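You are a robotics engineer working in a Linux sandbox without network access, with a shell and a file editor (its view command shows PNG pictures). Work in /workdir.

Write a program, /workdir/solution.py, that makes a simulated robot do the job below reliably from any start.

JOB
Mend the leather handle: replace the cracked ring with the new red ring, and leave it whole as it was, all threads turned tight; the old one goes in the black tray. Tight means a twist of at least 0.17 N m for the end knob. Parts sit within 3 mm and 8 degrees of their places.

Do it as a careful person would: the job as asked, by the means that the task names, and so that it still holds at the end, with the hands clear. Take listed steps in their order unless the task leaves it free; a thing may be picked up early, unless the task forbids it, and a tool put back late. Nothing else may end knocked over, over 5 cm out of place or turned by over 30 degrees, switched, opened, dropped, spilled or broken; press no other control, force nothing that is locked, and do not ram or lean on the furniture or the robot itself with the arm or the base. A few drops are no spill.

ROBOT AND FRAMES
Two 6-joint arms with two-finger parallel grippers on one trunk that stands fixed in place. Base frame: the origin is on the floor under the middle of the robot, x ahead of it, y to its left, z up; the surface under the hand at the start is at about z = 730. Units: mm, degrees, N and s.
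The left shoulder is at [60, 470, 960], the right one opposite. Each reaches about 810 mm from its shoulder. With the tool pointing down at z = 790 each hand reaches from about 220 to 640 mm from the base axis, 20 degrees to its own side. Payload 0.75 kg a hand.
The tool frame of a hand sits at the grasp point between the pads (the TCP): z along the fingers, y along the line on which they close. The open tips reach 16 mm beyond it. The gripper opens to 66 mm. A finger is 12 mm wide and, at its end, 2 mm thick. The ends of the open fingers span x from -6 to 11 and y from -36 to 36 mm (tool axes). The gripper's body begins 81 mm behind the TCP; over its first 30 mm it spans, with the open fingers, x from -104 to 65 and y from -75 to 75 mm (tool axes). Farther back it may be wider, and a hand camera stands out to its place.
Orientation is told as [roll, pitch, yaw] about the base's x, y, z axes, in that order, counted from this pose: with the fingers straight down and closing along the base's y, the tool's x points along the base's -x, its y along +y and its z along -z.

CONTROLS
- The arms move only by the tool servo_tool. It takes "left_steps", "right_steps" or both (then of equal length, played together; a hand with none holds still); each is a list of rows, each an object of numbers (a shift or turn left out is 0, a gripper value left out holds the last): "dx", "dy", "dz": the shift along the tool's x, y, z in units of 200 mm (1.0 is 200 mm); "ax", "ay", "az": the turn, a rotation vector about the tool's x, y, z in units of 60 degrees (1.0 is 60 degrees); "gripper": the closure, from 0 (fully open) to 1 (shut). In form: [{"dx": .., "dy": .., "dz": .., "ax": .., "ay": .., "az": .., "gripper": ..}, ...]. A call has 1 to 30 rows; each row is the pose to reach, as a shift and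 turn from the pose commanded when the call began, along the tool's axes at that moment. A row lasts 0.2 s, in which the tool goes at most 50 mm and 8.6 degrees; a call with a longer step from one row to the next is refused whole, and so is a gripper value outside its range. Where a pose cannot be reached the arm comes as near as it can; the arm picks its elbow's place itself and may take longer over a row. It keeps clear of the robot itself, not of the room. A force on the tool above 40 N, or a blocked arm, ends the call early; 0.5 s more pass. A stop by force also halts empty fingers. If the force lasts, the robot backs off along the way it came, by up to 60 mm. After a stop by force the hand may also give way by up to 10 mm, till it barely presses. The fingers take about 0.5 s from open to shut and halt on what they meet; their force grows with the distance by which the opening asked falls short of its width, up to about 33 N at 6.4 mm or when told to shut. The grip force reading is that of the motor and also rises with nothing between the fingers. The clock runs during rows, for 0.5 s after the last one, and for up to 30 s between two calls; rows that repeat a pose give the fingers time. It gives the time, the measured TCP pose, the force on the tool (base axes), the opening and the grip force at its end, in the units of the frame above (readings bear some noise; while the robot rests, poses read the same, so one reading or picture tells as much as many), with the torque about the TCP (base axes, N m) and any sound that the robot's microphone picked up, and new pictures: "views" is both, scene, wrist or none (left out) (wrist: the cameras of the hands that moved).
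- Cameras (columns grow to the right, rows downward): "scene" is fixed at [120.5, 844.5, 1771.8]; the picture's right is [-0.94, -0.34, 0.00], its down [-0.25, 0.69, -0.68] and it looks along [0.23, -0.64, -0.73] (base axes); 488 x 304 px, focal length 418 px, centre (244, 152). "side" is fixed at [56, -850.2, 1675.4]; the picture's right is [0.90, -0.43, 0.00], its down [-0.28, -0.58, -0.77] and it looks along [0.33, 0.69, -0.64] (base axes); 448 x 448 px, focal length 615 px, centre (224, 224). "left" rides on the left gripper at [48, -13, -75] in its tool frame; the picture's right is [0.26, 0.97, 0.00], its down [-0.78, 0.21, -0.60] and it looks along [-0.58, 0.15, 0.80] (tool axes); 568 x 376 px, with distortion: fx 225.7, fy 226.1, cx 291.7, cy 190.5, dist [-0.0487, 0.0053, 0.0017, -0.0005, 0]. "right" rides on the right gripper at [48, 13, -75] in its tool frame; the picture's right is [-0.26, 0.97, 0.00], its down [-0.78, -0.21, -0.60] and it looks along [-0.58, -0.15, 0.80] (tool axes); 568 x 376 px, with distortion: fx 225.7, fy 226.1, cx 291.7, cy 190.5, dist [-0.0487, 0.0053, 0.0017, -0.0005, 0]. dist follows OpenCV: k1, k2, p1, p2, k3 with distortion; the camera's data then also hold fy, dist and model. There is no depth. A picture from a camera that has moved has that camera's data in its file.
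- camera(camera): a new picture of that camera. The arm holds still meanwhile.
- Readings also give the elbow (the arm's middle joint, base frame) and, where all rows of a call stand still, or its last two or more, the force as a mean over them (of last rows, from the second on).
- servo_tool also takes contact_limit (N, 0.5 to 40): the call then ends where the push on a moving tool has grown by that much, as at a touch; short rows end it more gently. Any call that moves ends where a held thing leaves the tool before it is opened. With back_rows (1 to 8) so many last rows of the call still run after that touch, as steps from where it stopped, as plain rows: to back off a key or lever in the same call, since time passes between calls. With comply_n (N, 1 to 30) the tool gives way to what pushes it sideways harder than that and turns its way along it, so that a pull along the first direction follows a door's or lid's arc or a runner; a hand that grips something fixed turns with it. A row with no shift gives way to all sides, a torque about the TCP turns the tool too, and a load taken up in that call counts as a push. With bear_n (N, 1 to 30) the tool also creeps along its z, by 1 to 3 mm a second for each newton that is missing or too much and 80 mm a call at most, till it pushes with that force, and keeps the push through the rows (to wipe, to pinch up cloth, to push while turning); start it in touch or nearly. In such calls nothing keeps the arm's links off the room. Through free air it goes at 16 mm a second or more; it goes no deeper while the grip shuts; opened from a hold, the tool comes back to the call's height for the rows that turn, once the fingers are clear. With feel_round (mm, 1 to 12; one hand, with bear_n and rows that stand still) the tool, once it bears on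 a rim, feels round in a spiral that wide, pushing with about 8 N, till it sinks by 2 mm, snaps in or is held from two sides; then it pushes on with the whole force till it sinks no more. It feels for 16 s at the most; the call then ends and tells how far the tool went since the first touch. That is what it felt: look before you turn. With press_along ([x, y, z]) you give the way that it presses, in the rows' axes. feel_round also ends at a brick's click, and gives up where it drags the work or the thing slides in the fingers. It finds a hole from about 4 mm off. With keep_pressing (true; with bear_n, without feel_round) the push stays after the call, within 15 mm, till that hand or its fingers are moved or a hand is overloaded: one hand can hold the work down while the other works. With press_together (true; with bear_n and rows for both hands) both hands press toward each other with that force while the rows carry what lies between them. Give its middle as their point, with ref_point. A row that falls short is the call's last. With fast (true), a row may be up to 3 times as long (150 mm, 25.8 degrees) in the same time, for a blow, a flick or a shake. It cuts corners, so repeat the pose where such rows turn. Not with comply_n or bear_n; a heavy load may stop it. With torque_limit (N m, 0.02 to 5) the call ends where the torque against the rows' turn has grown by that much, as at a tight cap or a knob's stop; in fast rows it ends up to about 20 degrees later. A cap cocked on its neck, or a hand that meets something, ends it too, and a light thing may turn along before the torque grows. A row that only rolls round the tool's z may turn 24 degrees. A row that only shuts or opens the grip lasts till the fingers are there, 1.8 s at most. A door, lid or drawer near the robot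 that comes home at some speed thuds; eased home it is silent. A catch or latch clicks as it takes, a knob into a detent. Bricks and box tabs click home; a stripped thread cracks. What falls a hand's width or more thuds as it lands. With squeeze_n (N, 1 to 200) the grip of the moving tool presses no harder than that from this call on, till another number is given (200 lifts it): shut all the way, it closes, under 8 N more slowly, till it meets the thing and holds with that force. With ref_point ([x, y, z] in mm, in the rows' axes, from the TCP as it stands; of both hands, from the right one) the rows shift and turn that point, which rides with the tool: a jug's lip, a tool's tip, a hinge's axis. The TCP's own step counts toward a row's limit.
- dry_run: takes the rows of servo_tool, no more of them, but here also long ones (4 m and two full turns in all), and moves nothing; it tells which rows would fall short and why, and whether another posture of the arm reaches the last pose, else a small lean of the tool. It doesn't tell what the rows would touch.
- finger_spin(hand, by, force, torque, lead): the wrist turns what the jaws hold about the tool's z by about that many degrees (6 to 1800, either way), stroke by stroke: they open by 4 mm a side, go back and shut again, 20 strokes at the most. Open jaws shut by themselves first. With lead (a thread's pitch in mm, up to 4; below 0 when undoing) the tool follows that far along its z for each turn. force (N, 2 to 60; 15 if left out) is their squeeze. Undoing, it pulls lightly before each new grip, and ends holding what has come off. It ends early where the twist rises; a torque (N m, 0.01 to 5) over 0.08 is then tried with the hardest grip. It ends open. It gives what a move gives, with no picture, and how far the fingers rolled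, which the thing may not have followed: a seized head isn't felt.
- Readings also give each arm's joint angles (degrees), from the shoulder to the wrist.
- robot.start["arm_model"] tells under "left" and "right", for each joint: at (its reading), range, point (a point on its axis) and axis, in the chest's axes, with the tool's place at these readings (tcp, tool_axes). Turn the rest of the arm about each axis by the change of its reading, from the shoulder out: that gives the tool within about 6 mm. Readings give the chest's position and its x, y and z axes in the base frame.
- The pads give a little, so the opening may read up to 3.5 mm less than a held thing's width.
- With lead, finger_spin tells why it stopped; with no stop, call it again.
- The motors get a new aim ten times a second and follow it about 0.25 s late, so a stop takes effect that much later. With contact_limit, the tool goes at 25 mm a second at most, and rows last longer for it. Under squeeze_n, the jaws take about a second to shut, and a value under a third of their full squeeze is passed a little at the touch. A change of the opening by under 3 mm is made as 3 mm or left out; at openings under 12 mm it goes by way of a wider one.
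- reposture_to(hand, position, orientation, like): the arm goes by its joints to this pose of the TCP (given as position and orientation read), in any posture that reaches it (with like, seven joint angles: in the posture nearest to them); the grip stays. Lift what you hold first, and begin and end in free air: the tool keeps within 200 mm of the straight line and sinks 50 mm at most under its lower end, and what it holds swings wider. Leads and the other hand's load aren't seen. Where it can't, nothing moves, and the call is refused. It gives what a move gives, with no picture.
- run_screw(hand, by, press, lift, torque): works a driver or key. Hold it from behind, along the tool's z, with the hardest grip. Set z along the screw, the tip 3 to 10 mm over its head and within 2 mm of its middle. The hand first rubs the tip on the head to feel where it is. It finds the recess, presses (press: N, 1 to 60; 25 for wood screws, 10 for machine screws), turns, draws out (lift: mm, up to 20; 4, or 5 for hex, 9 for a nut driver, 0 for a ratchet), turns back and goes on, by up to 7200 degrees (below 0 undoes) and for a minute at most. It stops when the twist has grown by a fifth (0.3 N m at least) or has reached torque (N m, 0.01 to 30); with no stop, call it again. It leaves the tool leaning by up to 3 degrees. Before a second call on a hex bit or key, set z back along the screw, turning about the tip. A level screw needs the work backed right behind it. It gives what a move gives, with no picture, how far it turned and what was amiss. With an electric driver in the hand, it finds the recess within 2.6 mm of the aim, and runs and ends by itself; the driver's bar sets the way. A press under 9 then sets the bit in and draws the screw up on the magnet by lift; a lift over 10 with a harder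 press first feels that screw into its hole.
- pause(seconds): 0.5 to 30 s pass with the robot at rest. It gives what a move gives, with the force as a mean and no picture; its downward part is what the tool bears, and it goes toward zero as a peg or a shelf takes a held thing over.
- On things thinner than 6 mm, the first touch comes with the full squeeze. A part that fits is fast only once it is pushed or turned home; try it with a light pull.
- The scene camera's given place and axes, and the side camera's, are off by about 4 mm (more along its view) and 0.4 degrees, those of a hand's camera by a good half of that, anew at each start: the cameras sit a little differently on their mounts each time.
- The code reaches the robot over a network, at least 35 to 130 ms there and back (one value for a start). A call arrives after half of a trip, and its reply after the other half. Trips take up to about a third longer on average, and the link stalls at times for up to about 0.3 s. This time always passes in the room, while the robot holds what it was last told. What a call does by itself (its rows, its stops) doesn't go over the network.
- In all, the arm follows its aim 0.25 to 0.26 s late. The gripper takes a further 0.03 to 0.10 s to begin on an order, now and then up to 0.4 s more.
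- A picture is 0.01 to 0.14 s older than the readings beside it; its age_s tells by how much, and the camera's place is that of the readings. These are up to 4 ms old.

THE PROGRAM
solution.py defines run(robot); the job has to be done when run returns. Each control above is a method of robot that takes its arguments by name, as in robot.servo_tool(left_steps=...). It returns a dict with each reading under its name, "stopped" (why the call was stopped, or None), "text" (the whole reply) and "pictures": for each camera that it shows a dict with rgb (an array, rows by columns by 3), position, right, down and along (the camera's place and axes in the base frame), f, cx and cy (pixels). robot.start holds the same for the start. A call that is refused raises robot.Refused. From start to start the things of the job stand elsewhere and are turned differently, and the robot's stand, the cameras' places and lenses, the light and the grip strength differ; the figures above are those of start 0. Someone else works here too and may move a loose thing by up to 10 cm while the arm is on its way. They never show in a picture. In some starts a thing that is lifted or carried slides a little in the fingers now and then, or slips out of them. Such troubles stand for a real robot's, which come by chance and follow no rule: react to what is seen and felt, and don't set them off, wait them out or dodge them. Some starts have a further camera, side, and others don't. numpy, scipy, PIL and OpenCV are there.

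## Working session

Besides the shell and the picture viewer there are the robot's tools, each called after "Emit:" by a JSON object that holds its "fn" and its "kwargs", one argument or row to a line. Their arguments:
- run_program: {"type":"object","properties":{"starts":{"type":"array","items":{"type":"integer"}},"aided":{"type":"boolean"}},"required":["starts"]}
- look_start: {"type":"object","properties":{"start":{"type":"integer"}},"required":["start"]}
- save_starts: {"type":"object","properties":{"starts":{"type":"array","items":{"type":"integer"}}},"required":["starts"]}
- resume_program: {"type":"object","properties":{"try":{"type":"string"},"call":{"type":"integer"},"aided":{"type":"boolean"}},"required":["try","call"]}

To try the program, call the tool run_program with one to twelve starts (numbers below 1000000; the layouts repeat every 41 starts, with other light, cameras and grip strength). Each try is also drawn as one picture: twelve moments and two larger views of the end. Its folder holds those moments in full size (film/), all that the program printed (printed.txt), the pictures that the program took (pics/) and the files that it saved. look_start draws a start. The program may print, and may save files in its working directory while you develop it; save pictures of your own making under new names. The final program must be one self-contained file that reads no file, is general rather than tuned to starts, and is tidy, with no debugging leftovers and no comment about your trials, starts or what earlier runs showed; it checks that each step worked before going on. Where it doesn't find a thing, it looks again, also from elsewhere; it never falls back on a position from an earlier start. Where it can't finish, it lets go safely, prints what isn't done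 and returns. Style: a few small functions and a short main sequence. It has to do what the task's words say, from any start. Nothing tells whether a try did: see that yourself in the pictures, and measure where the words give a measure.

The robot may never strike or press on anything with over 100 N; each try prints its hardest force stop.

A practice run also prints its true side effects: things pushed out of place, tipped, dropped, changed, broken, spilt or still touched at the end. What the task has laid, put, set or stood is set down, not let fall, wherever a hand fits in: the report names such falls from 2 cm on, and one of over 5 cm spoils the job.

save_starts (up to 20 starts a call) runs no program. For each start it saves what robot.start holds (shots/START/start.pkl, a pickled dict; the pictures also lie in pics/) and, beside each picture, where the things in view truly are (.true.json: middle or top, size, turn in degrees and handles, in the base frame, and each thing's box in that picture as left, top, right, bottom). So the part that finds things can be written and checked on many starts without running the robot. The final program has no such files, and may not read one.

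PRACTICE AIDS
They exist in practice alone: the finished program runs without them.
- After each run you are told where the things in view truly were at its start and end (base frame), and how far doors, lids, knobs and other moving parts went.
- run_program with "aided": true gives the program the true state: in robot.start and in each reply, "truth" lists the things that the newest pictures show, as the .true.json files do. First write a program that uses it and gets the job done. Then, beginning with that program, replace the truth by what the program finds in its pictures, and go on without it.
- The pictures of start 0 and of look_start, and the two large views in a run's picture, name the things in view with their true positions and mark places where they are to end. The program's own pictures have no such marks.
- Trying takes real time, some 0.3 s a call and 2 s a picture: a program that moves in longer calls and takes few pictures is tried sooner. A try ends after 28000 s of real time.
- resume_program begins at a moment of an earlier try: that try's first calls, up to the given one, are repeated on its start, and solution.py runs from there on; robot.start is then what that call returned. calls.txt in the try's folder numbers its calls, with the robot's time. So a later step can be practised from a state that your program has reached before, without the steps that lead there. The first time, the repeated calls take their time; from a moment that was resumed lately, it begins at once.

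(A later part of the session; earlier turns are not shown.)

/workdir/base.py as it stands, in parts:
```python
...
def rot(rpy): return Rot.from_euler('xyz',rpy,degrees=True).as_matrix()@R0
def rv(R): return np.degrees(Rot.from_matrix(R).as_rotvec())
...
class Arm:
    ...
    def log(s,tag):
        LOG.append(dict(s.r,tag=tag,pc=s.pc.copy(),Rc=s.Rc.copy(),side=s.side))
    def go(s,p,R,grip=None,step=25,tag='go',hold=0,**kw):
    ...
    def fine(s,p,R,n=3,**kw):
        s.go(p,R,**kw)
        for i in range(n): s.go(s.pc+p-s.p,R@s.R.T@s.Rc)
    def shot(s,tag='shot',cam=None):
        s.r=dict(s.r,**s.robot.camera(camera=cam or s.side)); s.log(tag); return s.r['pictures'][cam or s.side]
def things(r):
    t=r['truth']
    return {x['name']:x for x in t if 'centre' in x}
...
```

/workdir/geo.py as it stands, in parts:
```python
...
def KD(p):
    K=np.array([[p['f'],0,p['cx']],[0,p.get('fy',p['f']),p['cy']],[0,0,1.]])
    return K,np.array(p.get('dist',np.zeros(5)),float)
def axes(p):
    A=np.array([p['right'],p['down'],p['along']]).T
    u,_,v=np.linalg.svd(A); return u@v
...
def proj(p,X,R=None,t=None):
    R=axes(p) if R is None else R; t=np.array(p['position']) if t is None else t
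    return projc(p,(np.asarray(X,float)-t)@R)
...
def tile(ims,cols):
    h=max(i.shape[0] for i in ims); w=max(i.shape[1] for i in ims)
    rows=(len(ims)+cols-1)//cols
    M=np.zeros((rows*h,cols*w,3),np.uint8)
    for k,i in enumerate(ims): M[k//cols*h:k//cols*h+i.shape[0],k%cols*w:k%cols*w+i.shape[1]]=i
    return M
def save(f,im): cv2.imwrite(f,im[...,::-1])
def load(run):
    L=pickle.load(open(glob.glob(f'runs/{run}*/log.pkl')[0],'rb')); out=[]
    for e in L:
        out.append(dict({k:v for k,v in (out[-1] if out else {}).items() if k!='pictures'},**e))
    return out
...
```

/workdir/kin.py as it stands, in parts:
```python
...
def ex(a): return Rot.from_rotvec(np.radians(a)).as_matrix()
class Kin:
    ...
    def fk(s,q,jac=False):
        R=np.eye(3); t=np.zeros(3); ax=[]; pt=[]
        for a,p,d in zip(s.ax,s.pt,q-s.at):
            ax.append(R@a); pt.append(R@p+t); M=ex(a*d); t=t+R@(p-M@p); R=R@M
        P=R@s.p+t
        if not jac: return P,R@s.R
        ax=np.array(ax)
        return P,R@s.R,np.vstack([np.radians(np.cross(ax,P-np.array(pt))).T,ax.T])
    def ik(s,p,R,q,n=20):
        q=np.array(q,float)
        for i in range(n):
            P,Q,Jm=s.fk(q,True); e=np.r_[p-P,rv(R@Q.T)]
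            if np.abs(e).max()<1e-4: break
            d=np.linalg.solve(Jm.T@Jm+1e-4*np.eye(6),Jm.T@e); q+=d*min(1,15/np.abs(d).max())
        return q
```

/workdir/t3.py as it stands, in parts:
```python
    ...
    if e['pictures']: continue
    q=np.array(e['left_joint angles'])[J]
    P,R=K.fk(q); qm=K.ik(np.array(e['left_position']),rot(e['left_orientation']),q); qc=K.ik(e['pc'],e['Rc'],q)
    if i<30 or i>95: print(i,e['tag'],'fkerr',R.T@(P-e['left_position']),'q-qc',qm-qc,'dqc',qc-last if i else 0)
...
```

Emit:
{"fn": "run_program", "kwargs": {
  "starts": [4],
  "aided": true
}}

```text
start 4: the program ran to its end; ended at 31 s after 34 calls; force stops 0; side effects: none; picture: runs/005_start4/film.png
truly, at the start (base frame, mm): handle vice middle [428.0, 228.0, 825.0], turned -84.0 degrees; brown ring middle [427.0, 228.0, 801.0], turned -84.0 degrees; cream ring middle [427.0, 228.0, 815.0], turned -84.0 degrees; red ring middle [365.0, 487.0, 741.0], turned -82.0 degrees; cream ring middle [427.0, 228.0, 843.0], turned -84.0 degrees; green ring middle [427.0, 228.0, 857.0], turned -84.0 degrees; cream ring middle [427.0, 228.0, 871.0], turned -84.0 degrees; brown ring middle [427.0, 228.0, 885.0], turned -84.0 degrees; ferrule middle [427.0, 228.0, 897.0], turned -84.0 degrees; strap lug middle [428.0, 218.0, 906.0], turned -84.0 degrees; end knob middle [427.0, 228.0, 921.0], turned -84.0 degrees; cracked ring middle [427.0, 228.0, 829.0], turned -84.0 degrees; black tray top [431.0, -85.0, 734.0], turned -91.0 degrees; black tray middle [431.0, -85.0, 737.0], turned -91.0 degrees; spares tray middle [365.0, 487.0, 737.0], turned -82.0 degrees
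truly, at the end (base frame, mm): handle vice middle [428.0, 228.0, 825.0], turned -84.0 degrees; brown ring middle [427.0, 228.0, 801.0], turned -84.0 degrees; cream ring middle [427.0, 228.0, 815.0], turned -84.0 degrees; red ring middle [365.0, 487.0, 741.0], turned -82.0 degrees; cream ring middle [427.0, 228.0, 843.0], turned -84.0 degrees; green ring middle [427.0, 228.0, 857.0], turned -84.0 degrees; cream ring middle [427.0, 228.0, 871.0], turned -84.0 degrees; brown ring middle [427.0, 228.0, 885.0], turned -84.0 degrees; ferrule middle [427.0, 228.0, 897.0], turned -84.0 degrees; strap lug middle [428.0, 218.0, 906.0], turned -84.0 degrees; end knob middle [427.0, 228.0, 921.0], turned -84.0 degrees; cracked ring middle [427.0, 228.0, 829.0], turned -84.0 degrees; black tray top [431.0, -85.0, 734.0], turned -91.0 degrees; spares tray middle [365.0, 487.0, 737.0], turned -82.0 degrees; leaflet middle [712.0, 122.0, 863.0], turned -88.0 degrees; black tray middle [431.0, -85.0, 737.0], turned -91.0 degrees
```

```bash
cd /workdir; cat > t4.py <<'E'
from geo import *
L=load('005')
ims=[e['pictures']['left']['rgb'][:230,130:450][::-1,::-1] for e in L[1:] if e['pictures']]
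ims=[cv2.resize(i,None,fx=1.8,fy=1.8,interpolation=cv2.INTER_CUBIC) for i in ims]
save('v/a.png',tile([ims[i] for i in [0,1,3,4,5,6,8,9,10]],3))
E
rm v/a.png; python3 t4.py
```

```text
(no output)
```

View /workdir/v/a.png

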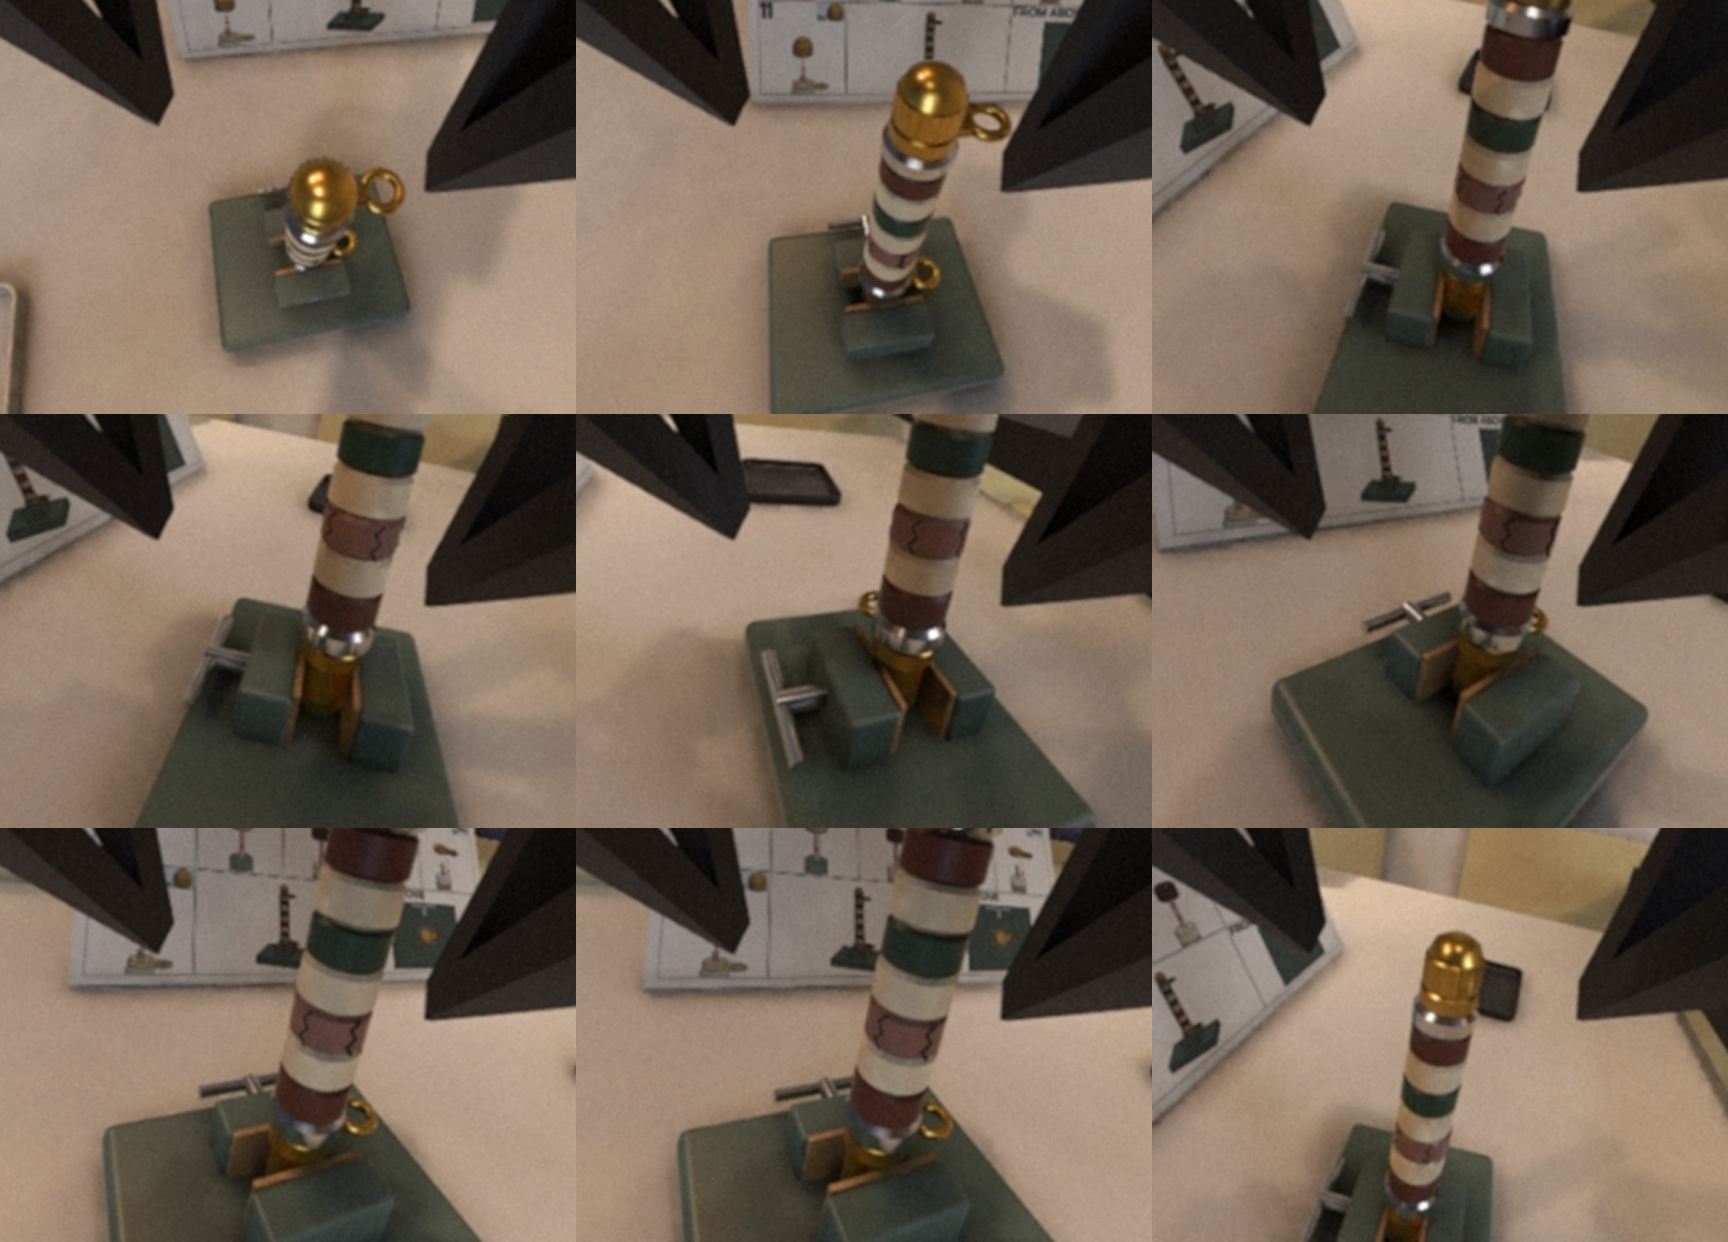

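```bash
cd /workdir; cat > t5.py <<'E'
from geo import *
import sys
from base import rv
L=load(sys.argv[1]); a=int(sys.argv[2]) if len(sys.argv)>2 else 0; b=int(sys.argv[3]) if len(sys.argv)>3 else 9999
for i,e in enumerate(L):
    if i==0 or i<a or i>b or e['pictures']: continue
    s=e['side']
    extra=[l for l in e['text'].split('\n') if not l.startswith(('time','left_','right_','chest','left joints','right joints'))]
    print(i,e['tag'],e['pc'],np.array(e[s+'_position'])-e['pc'],rv(rot(e[s+'_orientation'])@e['Rc'].T),e[s+'_contact_force'],np.array(e[s+'_joint angles'])[[0,1,3,4,5,6]],e[s+'_width'],e['stopped'] or '',*extra)
E
python3 t5.py 005 10
```

```text
11 go [439.  280.3 887.4] [-2.8 -0.4 -0.1] [0.5 0.3 0.1] [-2.1, 2.1, 0.2] [ 14.6  16.1 107.8  33.5  54.  -94.9] 66.0 
12 go [441.8 280.8 887.4] [-3.5 -0.9 -0.1] [ 0.3  0.3 -0.1] [-1.7, 1.0, -0.2] [ 14.3  16.4 107.5  34.3  54.1 -96. ] 66.0 
14 go [439.  275.8 847. ] [ 1.3 -1.   4.7] [ 0.3 -0.4 -0.3] [0.0, 0.3, 1.9] [  12.2   21.5  110.4   46.1   50.  -109.5] 66.0 
15 go [437.7 276.8 842.3] [ 1.7 -2.   3.8] [ 0.  -0.5 -0.4] [0.3, 0.3, 1.2] [  12.    22.3  110.9   47.3   49.6 -110.7] 66.0 
17 go [461.3 263.4 847. ] [ 0.3  1.9 -0.3] [0.2 0.1 0.8] [-3.6, 1.1, 0.6] [  13.1   34.2   88.8   34.9   71.7 -121.8] 66.0 
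18 go [461.  261.5 847.3] [ 0.2  3.  -0.2] [0.2 0.2 0.4] [-2.5, 0.6, 0.2] [  13.2   34.5   88.2   34.8   72.5 -122.5] 66.0 
20 go [405.5 272.3 847. ] [ 3.1  1.  -2.7] [ 0.5  0.1 -0.6] [2.4, -0.1, -0.6] [ 21.7  10.2 131.4  65.   17.3 -88.6] 66.0 
21 go [402.3 271.4 849.7] [ 3.8  0.8 -3.1] [ 0.5  0.2 -0.1] [2.9, -0.4, -2.1] [ 22.3   9.4 132.2  66.1  16.6 -88. ] 66.0 
23 go [390.3 263.  853.5] [ 1.8  1.6 -2.7] [0.5 0.3 0.1] [1.2, -0.4, -1.6] [ 32.6   6.6 133.7 -11.6   8.2  13.6] 66.0 
24 go [388.5 261.5 856.1] [ 2.8  2.3 -2.6] [0.6 0.3 0.1] [1.4, -1.5, -1.0] [ 32.6   6.  133.9 -10.5   8.   12.5] 66.0 
26 go [425.8 244.6 914.7] [-26.6   9.5 -44.5] [ 9.2 12.   6.5] [2.4, -1.6, -0.8] [ 32.1   4.5 134.7  13.5   2.9 -14.8] 66.0  left hand out of reach, approached as far as the arm can: row 2 (row 2: the arm can't take that pose from this posture; short by 15.0 mm and 5.0 degrees)
27 go [452.5 235.2 959.1] [-52.6  18.6 -88.5] [18.1 24.  13.1] [1.4, -2.0, -0.9] [ 32.    4.5 134.7  18.    2.7 -19.1] 66.0  left hand out of reach, approached as far as the arm can: row 1 (row 1: the arm can't take that pose from this posture; short by 15.0 mm and 5.0 degrees)
29 go [439.  240.1 930.9] [-38.7  13.5 -59.1] [23.  12.5 55.7] [2.4, -1.6, -1.7] [ 32.    4.4 134.7  20.5   2.5 -21.5] 66.0  left hand out of reach, approached as far as the arm can: row 1 (row 1: the arm can't take that pose from this posture; short by 4.0 mm and 6.0 degrees)
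30 go [477.7 226.6 989.9] [ -77.4   27.1 -118.1] [ 45.9  24.8 111.3] [2.0, -1.2, -1.0] [ 32.    4.4 134.7  20.8   2.5 -22. ] 66.0  left hand out of reach, approached as far as the arm can: row 1 (row 1: the arm can't take that pose from this posture; short by 7.0 mm and 6.0 degrees)
32 go [439.  246.8 954.5] [-40.1   7.9 -84. ] [-4.6 -2.4 56.8] [1.2, -0.3, -1.4] [ 32.    4.3 134.7  14.6   3.1 -15.4] 66.0  left hand out of reach, approached as far as the arm can: row 1 (row 1: the arm can't take that pose from this posture; short by 4.0 mm and 6.0 degrees)
33 go [ 479.1  239.  1038.5] [-59.   49.3 -80.8] [-5.1 -2.4 57.6] [-3.0, 0.3, -0.9] [ 11.3   6.5 108.4  37.3  62.7 -94.9] 66.0 
```

```bash
cd /workdir; cat > e4.py <<'E'
def main(robot):
    T=things(robot.start)
    k=np.array(T['end knob']['centre'])
    L=Arm(robot,'left'); Rr=Arm(robot,'right')
    Rr.go([300,-300,1050],rot([0,0,0]))
    K=Kin(robot.start,'left')
    az=np.degrees(np.arctan2(k[1]-470,k[0]-60))
    R=rot([0,-10,az]); p=k+[0,0,45]
    L.go(p+[0,0,40],R); L.shot('high'); L.fine(p,R); L.shot('ref')
    q0=K.ik(p,R,K.at)
    for j in range(6):
        for s in (1,-1):
            q=q0.copy(); q[j]+=s*[3,1.7,2.5,5,5,8][j]
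            L.go(*K.fk(q)); L.go(*K.fk(q0)); L.shot(f'j{j}{s:+d}')
    for y in (-120,-60,0,60,120):
        L.fine(p,rot([0,0,az+y]),n=1); L.shot(f'yaw{y}')
    for ln in (-20,0,10):
        L.fine(p,rot([0,ln,az]),n=1); L.shot(f'lean{ln}')
    for o in ([-40,0,0],[40,0,0],[0,40,0],[0,-40,0],[0,0,60]):
        L.fine(p+o,R,n=1); L.shot(f'off{o}')
E
cat base.py kin.py e4.py > solution.py
```

```text
(no output)
```

Emit:
{"fn": "run_program", "kwargs": {
  "starts": [13,20],
  "aided": true
}}

```text
start 13: the program ran to its end; ended at 65 s after 83 calls; force stops 0; side effects: none; picture: runs/006_start13/film.png
truly, at the start (base frame, mm): handle vice middle [360.0, 105.0, 825.0], turned -90.0 degrees; brown ring middle [359.0, 105.0, 801.0], turned -90.0 degrees; cream ring middle [359.0, 105.0, 815.0], turned -90.0 degrees; red ring middle [347.0, 381.0, 741.0], turned -90.0 degrees; cream ring middle [359.0, 105.0, 843.0], turned -90.0 degrees; green ring middle [359.0, 105.0, 857.0], turned -90.0 degrees; cream ring middle [359.0, 105.0, 871.0], turned -90.0 degrees; brown ring middle [359.0, 105.0, 885.0], turned -90.0 degrees; ferrule middle [359.0, 105.0, 897.0], turned -90.0 degrees; strap lug middle [359.0, 94.0, 906.0], turned -90.0 degrees; end knob middle [359.0, 105.0, 921.0], turned -90.0 degrees; cracked ring middle [359.0, 105.0, 829.0], turned -90.0 degrees; black tray top [360.0, -165.0, 734.0], turned -90.0 degrees; black tray middle [360.0, -165.0, 737.0], turned -90.0 degrees; spares tray middle [347.0, 381.0, 737.0], turned -90.0 degrees
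truly, at the end (base frame, mm): handle vice middle [360.0, 105.0, 825.0], turned -90.0 degrees; brown ring middle [359.0, 105.0, 801.0], turned -90.0 degrees; cream ring middle [359.0, 105.0, 815.0], turned -90.0 degrees; red ring middle [347.0, 381.0, 741.0], turned -90.0 degrees; cream ring middle [359.0, 105.0, 843.0], turned -90.0 degrees; green ring middle [359.0, 105.0, 857.0], turned -90.0 degrees; cream ring middle [359.0, 105.0, 871.0], turned -90.0 degrees; brown ring middle [359.0, 105.0, 885.0], turned -90.0 degrees; ferrule middle [359.0, 105.0, 897.0], turned -90.0 degrees; strap lug middle [359.0, 94.0, 906.0], turned -90.0 degrees; end knob middle [359.0, 105.0, 921.0], turned -90.0 degrees; cracked ring middle [359.0, 105.0, 829.0], turned -90.0 degrees; black tray top [360.0, -165.0, 734.0], turned -90.0 degrees; black tray middle [360.0, -165.0, 737.0], turned -90.0 degrees; leaflet middle [661.0, 156.0, 863.0], turned -96.0 degrees; spares tray middle [347.0, 381.0, 737.0], turned -90.0 degrees

start 20: the program ran to its end; ended at 67 s after 83 calls; force stops 0; side effects: none; picture: runs/006_start20/film.png
truly, at the start (base frame, mm): handle vice middle [401.0, 120.0, 825.0], turned -93.0 degrees; brown ring middle [400.0, 120.0, 801.0], turned -93.0 degrees; cream ring middle [400.0, 120.0, 815.0], turned -93.0 degrees; red ring middle [327.0, 380.0, 741.0], turned -95.0 degrees; cream ring middle [400.0, 120.0, 843.0], turned -93.0 degrees; green ring middle [400.0, 120.0, 857.0], turned -93.0 degrees; cream ring middle [400.0, 120.0, 871.0], turned -93.0 degrees; brown ring middle [400.0, 120.0, 885.0], turned -93.0 degrees; ferrule middle [400.0, 120.0, 897.0], turned -93.0 degrees; strap lug middle [399.0, 109.0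, 906.0], turned -93.0 degrees; end knob middle [400.0, 120.0, 921.0], turned -93.0 degrees; cracked ring middle [400.0, 120.0, 829.0], turned -93.0 degrees; black tray top [379.0, -198.0, 734.0], turned -111.0 degrees; black tray middle [379.0, -198.0, 737.0], turned -111.0 degrees; spares tray middle [327.0, 380.0, 737.0], turned -95.0 degrees
truly, at the end (base frame, mm): handle vice middle [401.0, 120.0, 825.0], turned -93.0 degrees; brown ring middle [400.0, 120.0, 801.0], turned -93.0 degrees; cream ring middle [400.0, 120.0, 815.0], turned -93.0 degrees; red ring middle [327.0, 380.0, 741.0], turned -95.0 degrees; cream ring middle [400.0, 120.0, 843.0], turned -93.0 degrees; green ring middle [400.0, 120.0, 857.0], turned -93.0 degrees; cream ring middle [400.0, 120.0, 871.0], turned -93.0 degrees; brown ring middle [400.0, 120.0, 885.0], turned -93.0 degrees; ferrule middle [400.0, 120.0, 897.0], turned -93.0 degrees; strap lug middle [399.0, 109.0, 906.0], turned -93.0 degrees; end knob middle [400.0, 120.0, 921.0], turned -93.0 degrees; cracked ring middle [400.0, 120.0, 829.0], turned -93.0 degrees; black tray top [379.0, -198.0, 734.0], turned -111.0 degrees; leaflet middle [663.0, 78.0, 863.0], turned -86.0 degrees; black tray middle [379.0, -198.0, 737.0], turned -111.0 degrees; spares tray middle [327.0, 380.0, 737.0], turned -95.0 degrees
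```

```bash
cd /workdir; cat > fit0.py <<'E'
from geo import *
from kin import *
from scipy.ndimage import map_coordinates, gaussian_filter1d
from scipy.spatial import ConvexHull
def circle(r,z,ang,c=(0,0)):
    P=np.stack([c[0]+r*np.cos(ang),c[1]+r*np.sin(ang),np.full(len(ang),z)],1); T=np.stack([-np.sin(ang),np.cos(ang),0*ang],1); return P,T
def model(c,hb=16,lx=65,ly=50):
    # c: camera in vice frame
    P=[];T=[];G=[]
    a=np.arctan2(c[1],c[0]); d=np.hypot(*c[:2]); w=np.arccos(min(1,13/d))
    for z in (78,92,106,120,134,148):
        p,t=circle(12.5,z,a+np.linspace(-1,1,9)*w*.8); P+=list(p);T+=list(t);G+=[0]*9
    for z in (71,99,127,155):
      for dz in(-3,0,3):
        for s in(-1,1):
            P.append([13*np.cos(a+s*w),13*np.sin(a+s*w),z+dz]);T.append([0,0,1]);G.append(1)
    for ax,h,o in((0,lx,ly),(1,ly,lx)):
        for s in(-1,1):
            near=s*c[ax]>h
            for u in np.linspace(-1,1,21)*(o-5):
                p=[0,0,1 if near else hb-1]; p[ax]=s*(h-.3); p[1-ax]=u; t=[0,0,0]; t[1-ax]=1
                P.append(p);T.append(t);G.append(2+ax*2+(s>0))
    P=np.array(P,float);T=np.array(T,float);G=np.array(G)
    # hidden by the handle
    vis=np.ones(len(P),bool)
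    for z,r,cx in [(z,17,0) for z in range(40,205,6)]+[(176,13,23)]:
        k=(z-P[:,2])/(c[2]-P[:,2]); q=P[:,:2]+k[:,None]*(c[:2]-P[:,:2])
        vis&=(G<2)|(np.hypot(q[:,0]-cx,q[:,1])>r)
    return P[vis],T[vis],G[vis]
def fingermask(pic):
    im=cv2.GaussianBlur(pic['rgb'].astype(np.float32),(0,0),1.5)
    m=np.zeros(im.shape[:2],np.uint8)
    cv2.fillPoly(m,[np.array([[0,108],[226,108],[226,150],[110,376],[0,376]]),np.array([[352,146],[568,230],[568,376],[380,376],[348,180]])],1)
    return m>0
def edges(pic,img,R,t,P,T,rng,mask):
    u=proj(pic,P,R,t); d=proj(pic,P+.1*T,R,t)-u; n=np.stack([-d[:,1],d[:,0]],1); n/=np.linalg.norm(n,axis=1)[:,None]+1e-9
    s=np.arange(-rng-2,rng+2.01,.5); uv=(u[:,None]+n[:,None]*s[None,:,None]).astype(np.float32)
    prof=cv2.remap(img,uv[...,0],uv[...,1],cv2.INTER_LINEAR,borderMode=cv2.BORDER_REPLICATE)
    g=np.linalg.norm(gaussian_filter1d(prof,1.5,axis=1,order=1),axis=2)
    k=np.argmax((g*np.exp(-.5*(s/rng)**2))[:,3:-3],1)+3; i=np.arange(len(k))
    for _ in range(2): k=np.clip(k+np.sign(g[i,k+1]-g[i,k-1]).astype(int)*(np.maximum(g[i,k+1],g[i,k-1])>g[i,k]),1,len(s)-2)
    a,b,c=g[i,k-1],g[i,k],g[i,k+1]; off=s[k]+.5*np.clip(.5*(a-c)/(a-2*b+c-1e-9),-1,1)
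    H,W=mask.shape; ok=(u[:,0]>3)&(u[:,0]<W-4)&(u[:,1]>3)&(u[:,1]<H-4)
    ok[ok]&=~mask[u[ok,1].astype(int),u[ok,0].astype(int)]
    return u+n*off[:,None],n,ok*np.clip(b/6,0,1)
def fit(pic,R,t,**kw):
    img=cv2.GaussianBlur(pic['rgb'].astype(np.float32),(0,0),.7); mask=fingermask(pic)
    # coarse: green blob centroid
    for rng in (8,6,4,3,2,2,2):
        P,T,G=model(t,**kw); e,n,w=edges(pic,img,R,t,P,T,rng,mask)
        if rng>4: w=w*(G>0)
        def res(x):
            M=ex(x[3:]); o=np.array([0,0,60.])
            return ((proj(pic,P,M@R,M@(t-o)+o+x[:3])-e)*n).sum(1)
        x=np.zeros(6)
        for it in range(5):
            r=res(x); Jm=np.stack([(res(x+np.eye(6)[j]*.01)-r)/.01 for j in range(6)],1)
            W=w/(1+(r/(rng*.25))**2)
            A=Jm.T@(Jm*W[:,None])+np.eye(6)*.02; x-=np.linalg.solve(A,Jm.T@(W*r)+.02*x)
        r=res(x); M=ex(x[3:]); o=np.array([0,0,60.]); R,t=M@R,M@(t-o)+o+x[:3]
    return R,t,P,G,r,w,np.sqrt(np.diag(np.linalg.inv(A)))*.3
def coarse(pic,R,t):
    im=cv2.GaussianBlur(pic['rgb'].astype(np.float32),(0,0),1.5)+5
    lg=np.log(im[...,1]/im[...,0]); lg-=np.median(lg[:100]); g=np.clip(lg/.2,0,1)*2-1; g[fingermask(pic)]=0
    C=np.array([[x,y,z] for x in(-65,65) for y in(-50,50) for z in(0,16.)]); m=np.zeros(g.shape,np.float32)
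    cv2.fillConvexPoly(m,cv2.convexHull(proj(pic,C,R,t).astype(np.int32)),1)
    H=np.vstack([circle(13,z,np.linspace(0,6.28,20))[0] for z in(50,200)])
    cv2.fillConvexPoly(m,cv2.convexHull(proj(pic,H,R,t).astype(np.int32)),0)
    S=40; sc=cv2.matchTemplate(np.pad(g,S),m,cv2.TM_CCORR); dy,dx=np.array(np.unravel_index(sc.argmax(),sc.shape))-S
    u=proj(pic,[0,0,16.],R,t); K,D=KD(pic)
    v=cv2.undistortPoints(np.array([[u],[u+[dx,dy]]]),K,D)[:,0]; v=np.c_[v,[1,1]]; v/=np.linalg.norm(v,axis=1)[:,None]
    return R@Rot.from_rotvec(np.cross(v[1],v[0])).as_matrix(),t
if __name__=='__main__':
  import sys
  np.set_printoptions(precision=1,floatmode='fixed',sign=' ')
  for run in sys.argv[1:]:
    L=load(run); T={x['name']:x for x in L[0]['truth'] if 'centre' in x}
    o=np.r_[T['end knob']['centre'][:2],730]; V=ex([0,0,T['handle vice']['yaw']]); ims=[]; out=[]
    for e in L[1:]:
        if not e['pictures']: continue
        pic=e['pictures']['left']; Rn=axes(pic); tn=np.array(pic['position'])
        R,t=coarse(pic,V.T@Rn,V.T@(tn-o))
        R,t,P,G,r,w,sd=fit(pic,R,t); R,t,P,G,r,w,sd=fit(pic,R,t)
        E=V@R@Rn.T; tcp=V@t+o+E@(e['left_position']-tn)
        print(f"{e['tag']:16s}",'rot',rv(E),'tcp',tcp-e['left_position'],'res',np.array([np.median(np.abs(r[(G==g)&(w>.3)])) if ((G==g)&(w>.3)).any() else -1 for g in range(6)]),np.array(e['left_joint angles'])[J])
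        out.append((e['tag'],np.array(e['left_joint angles'])[J],E,tcp,e['left_position'],e['left_orientation']))
        im=cv2.resize(pic['rgb'],None,fx=3,fy=3,interpolation=cv2.INTER_CUBIC)
        for u,ww in zip(proj(pic,P,R,t),w): cv2.circle(im,tuple(np.round((u+.5)*3-.5).astype(int)),1,(0,255,255) if ww>.3 else (255,0,0),-1)
        ims.append(im[:450,600:1170])
    pickle.dump(out,open(f'v/{run}.pkl','wb'))
  save('v/a.png',tile([ims[i] for i in (0,1,14,16,19,21)],3))
E
rm v/a.png; python3 fit0.py 006_start13 006_start20
```

```text
high             rot [ 1.4 -0.7 -0.5] tcp [ 2.0  6.0 -6.0] res [ 0.5  0.5  0.1  0.1  0.4  0.3] [51.0 15.4 79.6 -0.2 74.6  0.6]
ref              rot [ 1.3 -1.2 -0.7] tcp [ 0.8  4.6 -6.2] res [ 0.6  1.4  0.1  0.2  0.2  0.4] [50.5 17.0 86.0  0.2 67.1 -0.7]
j0+1             rot [ 1.3 -1.2 -0.9] tcp [-0.1  3.4 -6.4] res [ 0.6  1.1  0.1  0.1  0.3  0.6] [50.5 17.0 86.0 -0.1 67.2 -0.3]
j0-1             rot [-0.5 -4.4  2.8] tcp [ -5.4   9.8 -14.2] res [ 0.7  0.9  0.7  0.3  0.7  1.2] [50.6 17.0 86.0  0.1 67.2 -0.2]
j1+1             rot [ 2.4  0.4 -0.8] tcp [ 6.6  0.2 -6.7] res [ 0.4  0.5  0.1  0.1  0.4  0.3] [50.6 18.1 86.0  0.1 67.4 -0.2]
j1-1             rot [ 1.2 -1.2 -0.8] tcp [ 0.8  4.5 -5.5] res [ 0.5  1.3  0.1  0.1  0.3  0.7] [50.6 16.8 85.8  0.0 67.4 -0.2]
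j2+1             rot [ 1.2 -1.1 -0.7] tcp [ 0.8  5.0 -6.7] res [ 0.5  1.5  0.1  0.1  0.1  0.3] [50.6 16.9 86.2 -0.1 67.6 -0.2]
j2-1             rot [ 1.3 -1.2 -0.7] tcp [ 1.1  3.7 -5.2] res [ 0.5  0.7  0.2  0.1  0.3  0.6] [50.6 16.9 85.3  0.0 67.5 -0.2]
j3+1             rot [-0.4 -4.0  2.1] tcp [ -6.5   8.8 -13.0] res [ 0.5  0.9  0.7  0.3  1.4  1.0] [ 50.6  17.0  85.4   0.3  67.7   0.1]
j3-1             rot [ 1.6 -1.3 -0.8] tcp [ 1.8  4.9 -6.1] res [ 0.5  1.1  0.1  0.1  0.2  0.6] [50.6 17.0 85.5 -0.4 67.3  0.0]
j4+1             rot [ 1.5 -0.9 -0.8] tcp [ 0.5  5.4 -6.3] res [ 0.5  1.5  0.1  0.1  1.1  0.6] [50.6 17.0 85.6 -0.2 67.6  0.0]
j4-1             rot [ 1.2 -1.3 -0.6] tcp [ 1.0  4.0 -6.3] res [ 0.6  1.3  0.2  0.2  0.9  0.3] [50.6 17.0 85.7 -0.1 67.0  0.0]
j5+1             rot [ 1.4 -1.1 -0.7] tcp [ 1.0  4.2 -6.2] res [ 0.5  1.1  0.1  0.1  0.5  0.5] [50.6 17.0 85.7 -0.1 67.2  0.6]
j5-1             rot [-0.0 -2.6 -1.0] tcp [-4.5  9.7 -7.6] res [ 1.0  0.8  0.1  0.3  0.2  0.8] [50.6 17.0 85.7  0.0 67.3 -0.5]
yaw-120          rot [-0.0  2.5 -0.9] tcp [ 7.5  9.7 -7.0] res [ 0.7  1.0  0.1  0.4  1.0  0.3] [  50.6   23.7   74.9    0.0   81.4 -120.0]
yaw-60           rot [ 2.1 -0.0 -0.9] tcp [ 1.4 -0.8 -5.3] res [ 0.3  0.5  0.1  0.1  1.1  0.3] [ 50.7  23.8  74.8   0.0  81.7 -59.9]
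yaw0             rot [ 2.3  0.4 -1.0] tcp [ 6.4  0.7 -5.7] res [ 0.4  0.4  0.1  0.2  0.3  0.2] [50.7 23.8 74.8 -0.1 81.4  0.3]
yaw60            rot [ 0.8 -0.6 -1.1] tcp [ 11.3  13.1 -14.8] res [ 1.0  0.7  0.1  0.3  0.5 -1.0] [ 50.7  23.8  74.8   0.0  81.4  59.8]
yaw120           rot [20.8 -1.3 -0.5] tcp [  0.5 -24.2 -21.4] res [ 1.1  1.4  4.2 -1.0  1.0  0.1] [ 50.7  23.8  74.8  -0.1  81.4 120.0]
lean-20          rot [ 4.0  2.1 -1.6] tcp [  4.9   2.4  19.5] res [ 1.3  1.8 -1.0  0.1 -1.0  0.1] [50.6 11.1 96.1  0.0 52.7 -0.1]
lean0            rot [ 1.4 -0.3 -1.2] tcp [ 3.1  4.9 -5.7] res [ 0.5  0.6  0.0  0.2  0.5  0.2] [ 50.5  24.0  74.5   0.0  81.8   0.1]
lean10           rot [ 3.0  1.4 -1.0] tcp [ 9.2 -1.4 -5.2] res [ 0.6  1.0  0.1  0.2  1.0  0.1] [50.6 31.7 62.4 -0.1 96.3 -0.1]
off[-40, 0, 0]   rot [ 2.5  0.5 -1.1] tcp [ 7.7  0.6 -5.0] res [ 0.4  0.4  0.1  0.1  0.5  0.2] [54.8 12.4 92.8 -0.8 64.6  4.3]
off[40, 0, 0]    rot [ 2.0  0.0 -1.1] tcp [ 4.8 -0.2 -9.7] res [ 0.4  0.3  2.5 -1.0  2.3  0.4] [46.9 22.4 77.5  0.8 70.4 -4.1]
off[0, 40, 0]    rot [ 0.1 -1.2 -1.4] tcp [-0.2  9.2 -7.5] res [ 0.7  0.9  0.1  0.1  0.8  0.4] [47.0 11.4 94.1  0.7 64.6 -4.0]
off[0, -40, 0]   rot [ -1.6 -14.9   4.3] tcp [-37.6  12.5 -20.1] res [ 1.2  0.7  0.5  0.4 -1.0  1.2] [53.7 23.6 75.5 -0.7 71.4  3.1]
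off[0, 0, 60]    rot [ -1.3 -11.4   3.8] tcp [-45.9  14.6 -20.5] res [ 1.1  0.9  0.7  0.1  0.4  1.0] [50.6 15.5 76.2  0.2 78.4 -0.1]
high             rot [-1.6 -4.7  0.8] tcp [-5.1 -2.3 -5.9] res [ 0.8  0.8  0.1  0.1 -1.0  0.2] [45.4 18.4 76.1 -0.3 76.0  0.3]
ref              rot [-0.5 -8.9  2.2] tcp [-7.5 -9.8 -7.7] res [ 0.9  0.7  0.4  0.1 -1.0  0.3] [45.9 20.4 81.1  0.2 69.0 -0.2]
j0+1             rot [ 0.9  3.2 -0.9] tcp [ 25.2 -13.2  -3.8] res [ 1.3  1.2  0.3  0.2  0.1  0.2] [46.2 20.4 81.1 -0.2 68.8  0.2]
j0-1             rot [ 0.5  1.7 -0.8] tcp [ 19.8 -11.8  -3.5] res [ 1.2  0.6  0.2  0.1  0.2  0.2] [45.6 20.4 81.1 -0.2 68.8  0.1]
j1+1             rot [ 0.4  1.3 -0.3] tcp [ 18.0 -11.3  -4.6] res [ 1.2  0.6  0.2  0.2  0.4  0.1] [45.6 21.6 81.1 -0.2 68.8  0.0]
j1-1             rot [ 0.1 -2.9  0.4] tcp [  2.7 -10.7  -4.0] res [ 0.2  0.3  0.1  0.1  2.0  0.2] [45.7 20.1 81.1 -0.3 69.1  0.3]
j2+1             rot [ 1.0  2.3 -0.7] tcp [ 22.1 -13.3  -4.3] res [ 1.3  0.8  0.2  0.2  1.6  0.1] [45.7 20.1 81.2 -0.2 69.3  0.2]
j2-1             rot [ 0.4  1.7 -0.7] tcp [ 20.5 -11.9  -2.7] res [ 1.0  0.5  0.2  0.1 -1.0  0.1] [45.7 20.2 80.8 -0.3 68.8  0.2]
j3+1             rot [ 0.8  2.5 -0.7] tcp [ 21.9 -13.4  -3.9] res [ 1.3  0.6  0.3  0.1  0.4  0.1] [ 45.7  20.2  80.9   0.0  69.2   0.0]
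j3-1             rot [-0.2 -8.7  1.7] tcp [-6.6 -9.5 -5.9] res [ 1.1  0.9  0.1  0.1 -1.0  0.3] [45.7 20.2 80.9 -0.4 69.1  0.0]
j4+1             rot [ 1.3  2.5 -0.9] tcp [ 21.3 -13.7  -3.1] res [ 1.0  0.6  0.3  0.2  0.4  0.3] [45.7 20.2 80.9 -0.2 69.4  0.0]
j4-1             rot [ 0.3  1.5 -0.7] tcp [ 19.5 -11.7  -3.7] res [ 1.3  0.7  0.1  0.2  0.1  0.2] [45.7 20.3 80.9 -0.4 68.8  0.0]
j5+1             rot [ 0.2  1.7 -0.5] tcp [ 20.7 -11.2  -3.8] res [ 1.2  0.7  0.2  0.1  0.3  0.2] [45.7 20.3 80.9 -0.3 68.8  0.4]
j5-1             rot [-0.1 -5.4  0.5] tcp [ -0.8 -10.2  -4.3] res [ 0.8  0.8  0.1  0.1 -1.0  4.3] [45.7 20.3 80.9 -0.2 69.3 -0.3]
yaw-120          rot [-1.0 -1.1  0.4] tcp [ 1.4 -0.2 -6.7] res [ 0.8  0.9  0.1  0.2  0.1  0.3] [  45.7   27.4   69.0   -0.1   83.2 -120.1]
yaw-60           rot [-0.7 -3.0 -0.0] tcp [-2.5 -7.3 -6.2] res [ 0.8  0.3 -1.0  0.1  0.4  0.2] [ 45.8  27.4  68.9  -0.2  83.8 -60.1]
yaw0             rot [ 0.3 -3.0  0.5] tcp [  2.9 -10.2  -6.2] res [ 0.2  0.5  0.1  0.1  0.5  0.1] [45.8 27.4 69.1 -0.1 83.8  0.5]
yaw60            rot [  5.0 -13.8  -4.0] tcp [-29.0 -20.2 -21.0] res [ 1.1  1.4  0.0  0.7  1.0  0.8] [ 45.8  27.4  68.9   0.2  83.8  60.0]
yaw120           rot [ 7.9 -1.4 -2.1] tcp [ 14.2   3.4 -20.9] res [ 1.4  1.1  0.0 -1.0  0.6  0.4] [  45.8   27.4   68.9    0.1   83.7  119.8]
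lean-20          rot [  0.1 -10.4   2.5] tcp [  3.5 -14.5  -5.4] res [ 0.9  0.3 -1.0  0.1 -1.0 -1.0] [45.7 14.2 91.8  0.1 54.0 -0.2]
lean0            rot [-0.8 -4.2  0.3] tcp [-1.7 -6.0 -6.1] res [ 0.6  0.7  0.2  0.1  0.1  0.1] [45.9 27.6 68.7 -0.1 84.1  0.1]
lean10           rot [-3.4 -5.3  0.2] tcp [-6.2  5.3 -8.0] res [ 0.9  1.0  0.1  0.3  0.2  0.1] [45.9 36.0 55.2 -0.1 99.2  0.2]
off[-40, 0, 0]   rot [ 0.2 -2.2 -0.6] tcp [  3.4 -10.9  -2.6] res [ 0.3  0.3  0.1  0.1  0.6  0.7] [49.6 14.8 89.3 -1.0 65.8  4.1]
off[40, 0, 0]    rot [ 2.5 -4.6  0.8] tcp [ -5.4 -17.1  -0.5] res [-1.0 -1.0 -1.0  0.1 -1.0  0.0] [42.6 26.3 71.3  0.8 72.6 -3.7]
off[0, 40, 0]    rot [ 0.5 -2.8  0.3] tcp [  2.8 -11.1  -4.2] res [ 0.1  0.5  0.1  0.1  0.3  0.1] [42.1 14.8 89.1  0.6 66.4 -4.1]
off[0, -40, 0]   rot [ 0.6  6.4 -1.4] tcp [ 47.6 -12.6   1.3] res [-1.0 -1.0 -1.0  0.1 -1.0  0.5] [49.1 26.6 70.7 -0.8 72.9  3.5]
off[0, 0, 60]    rot [-5.6 -2.5  0.5] tcp [ 6.7 18.0 -9.1] res [ 1.0  0.5  0.1  0.2 -1.0  0.3] [46.1 19.1 71.1 -0.1 80.3  0.1]
```

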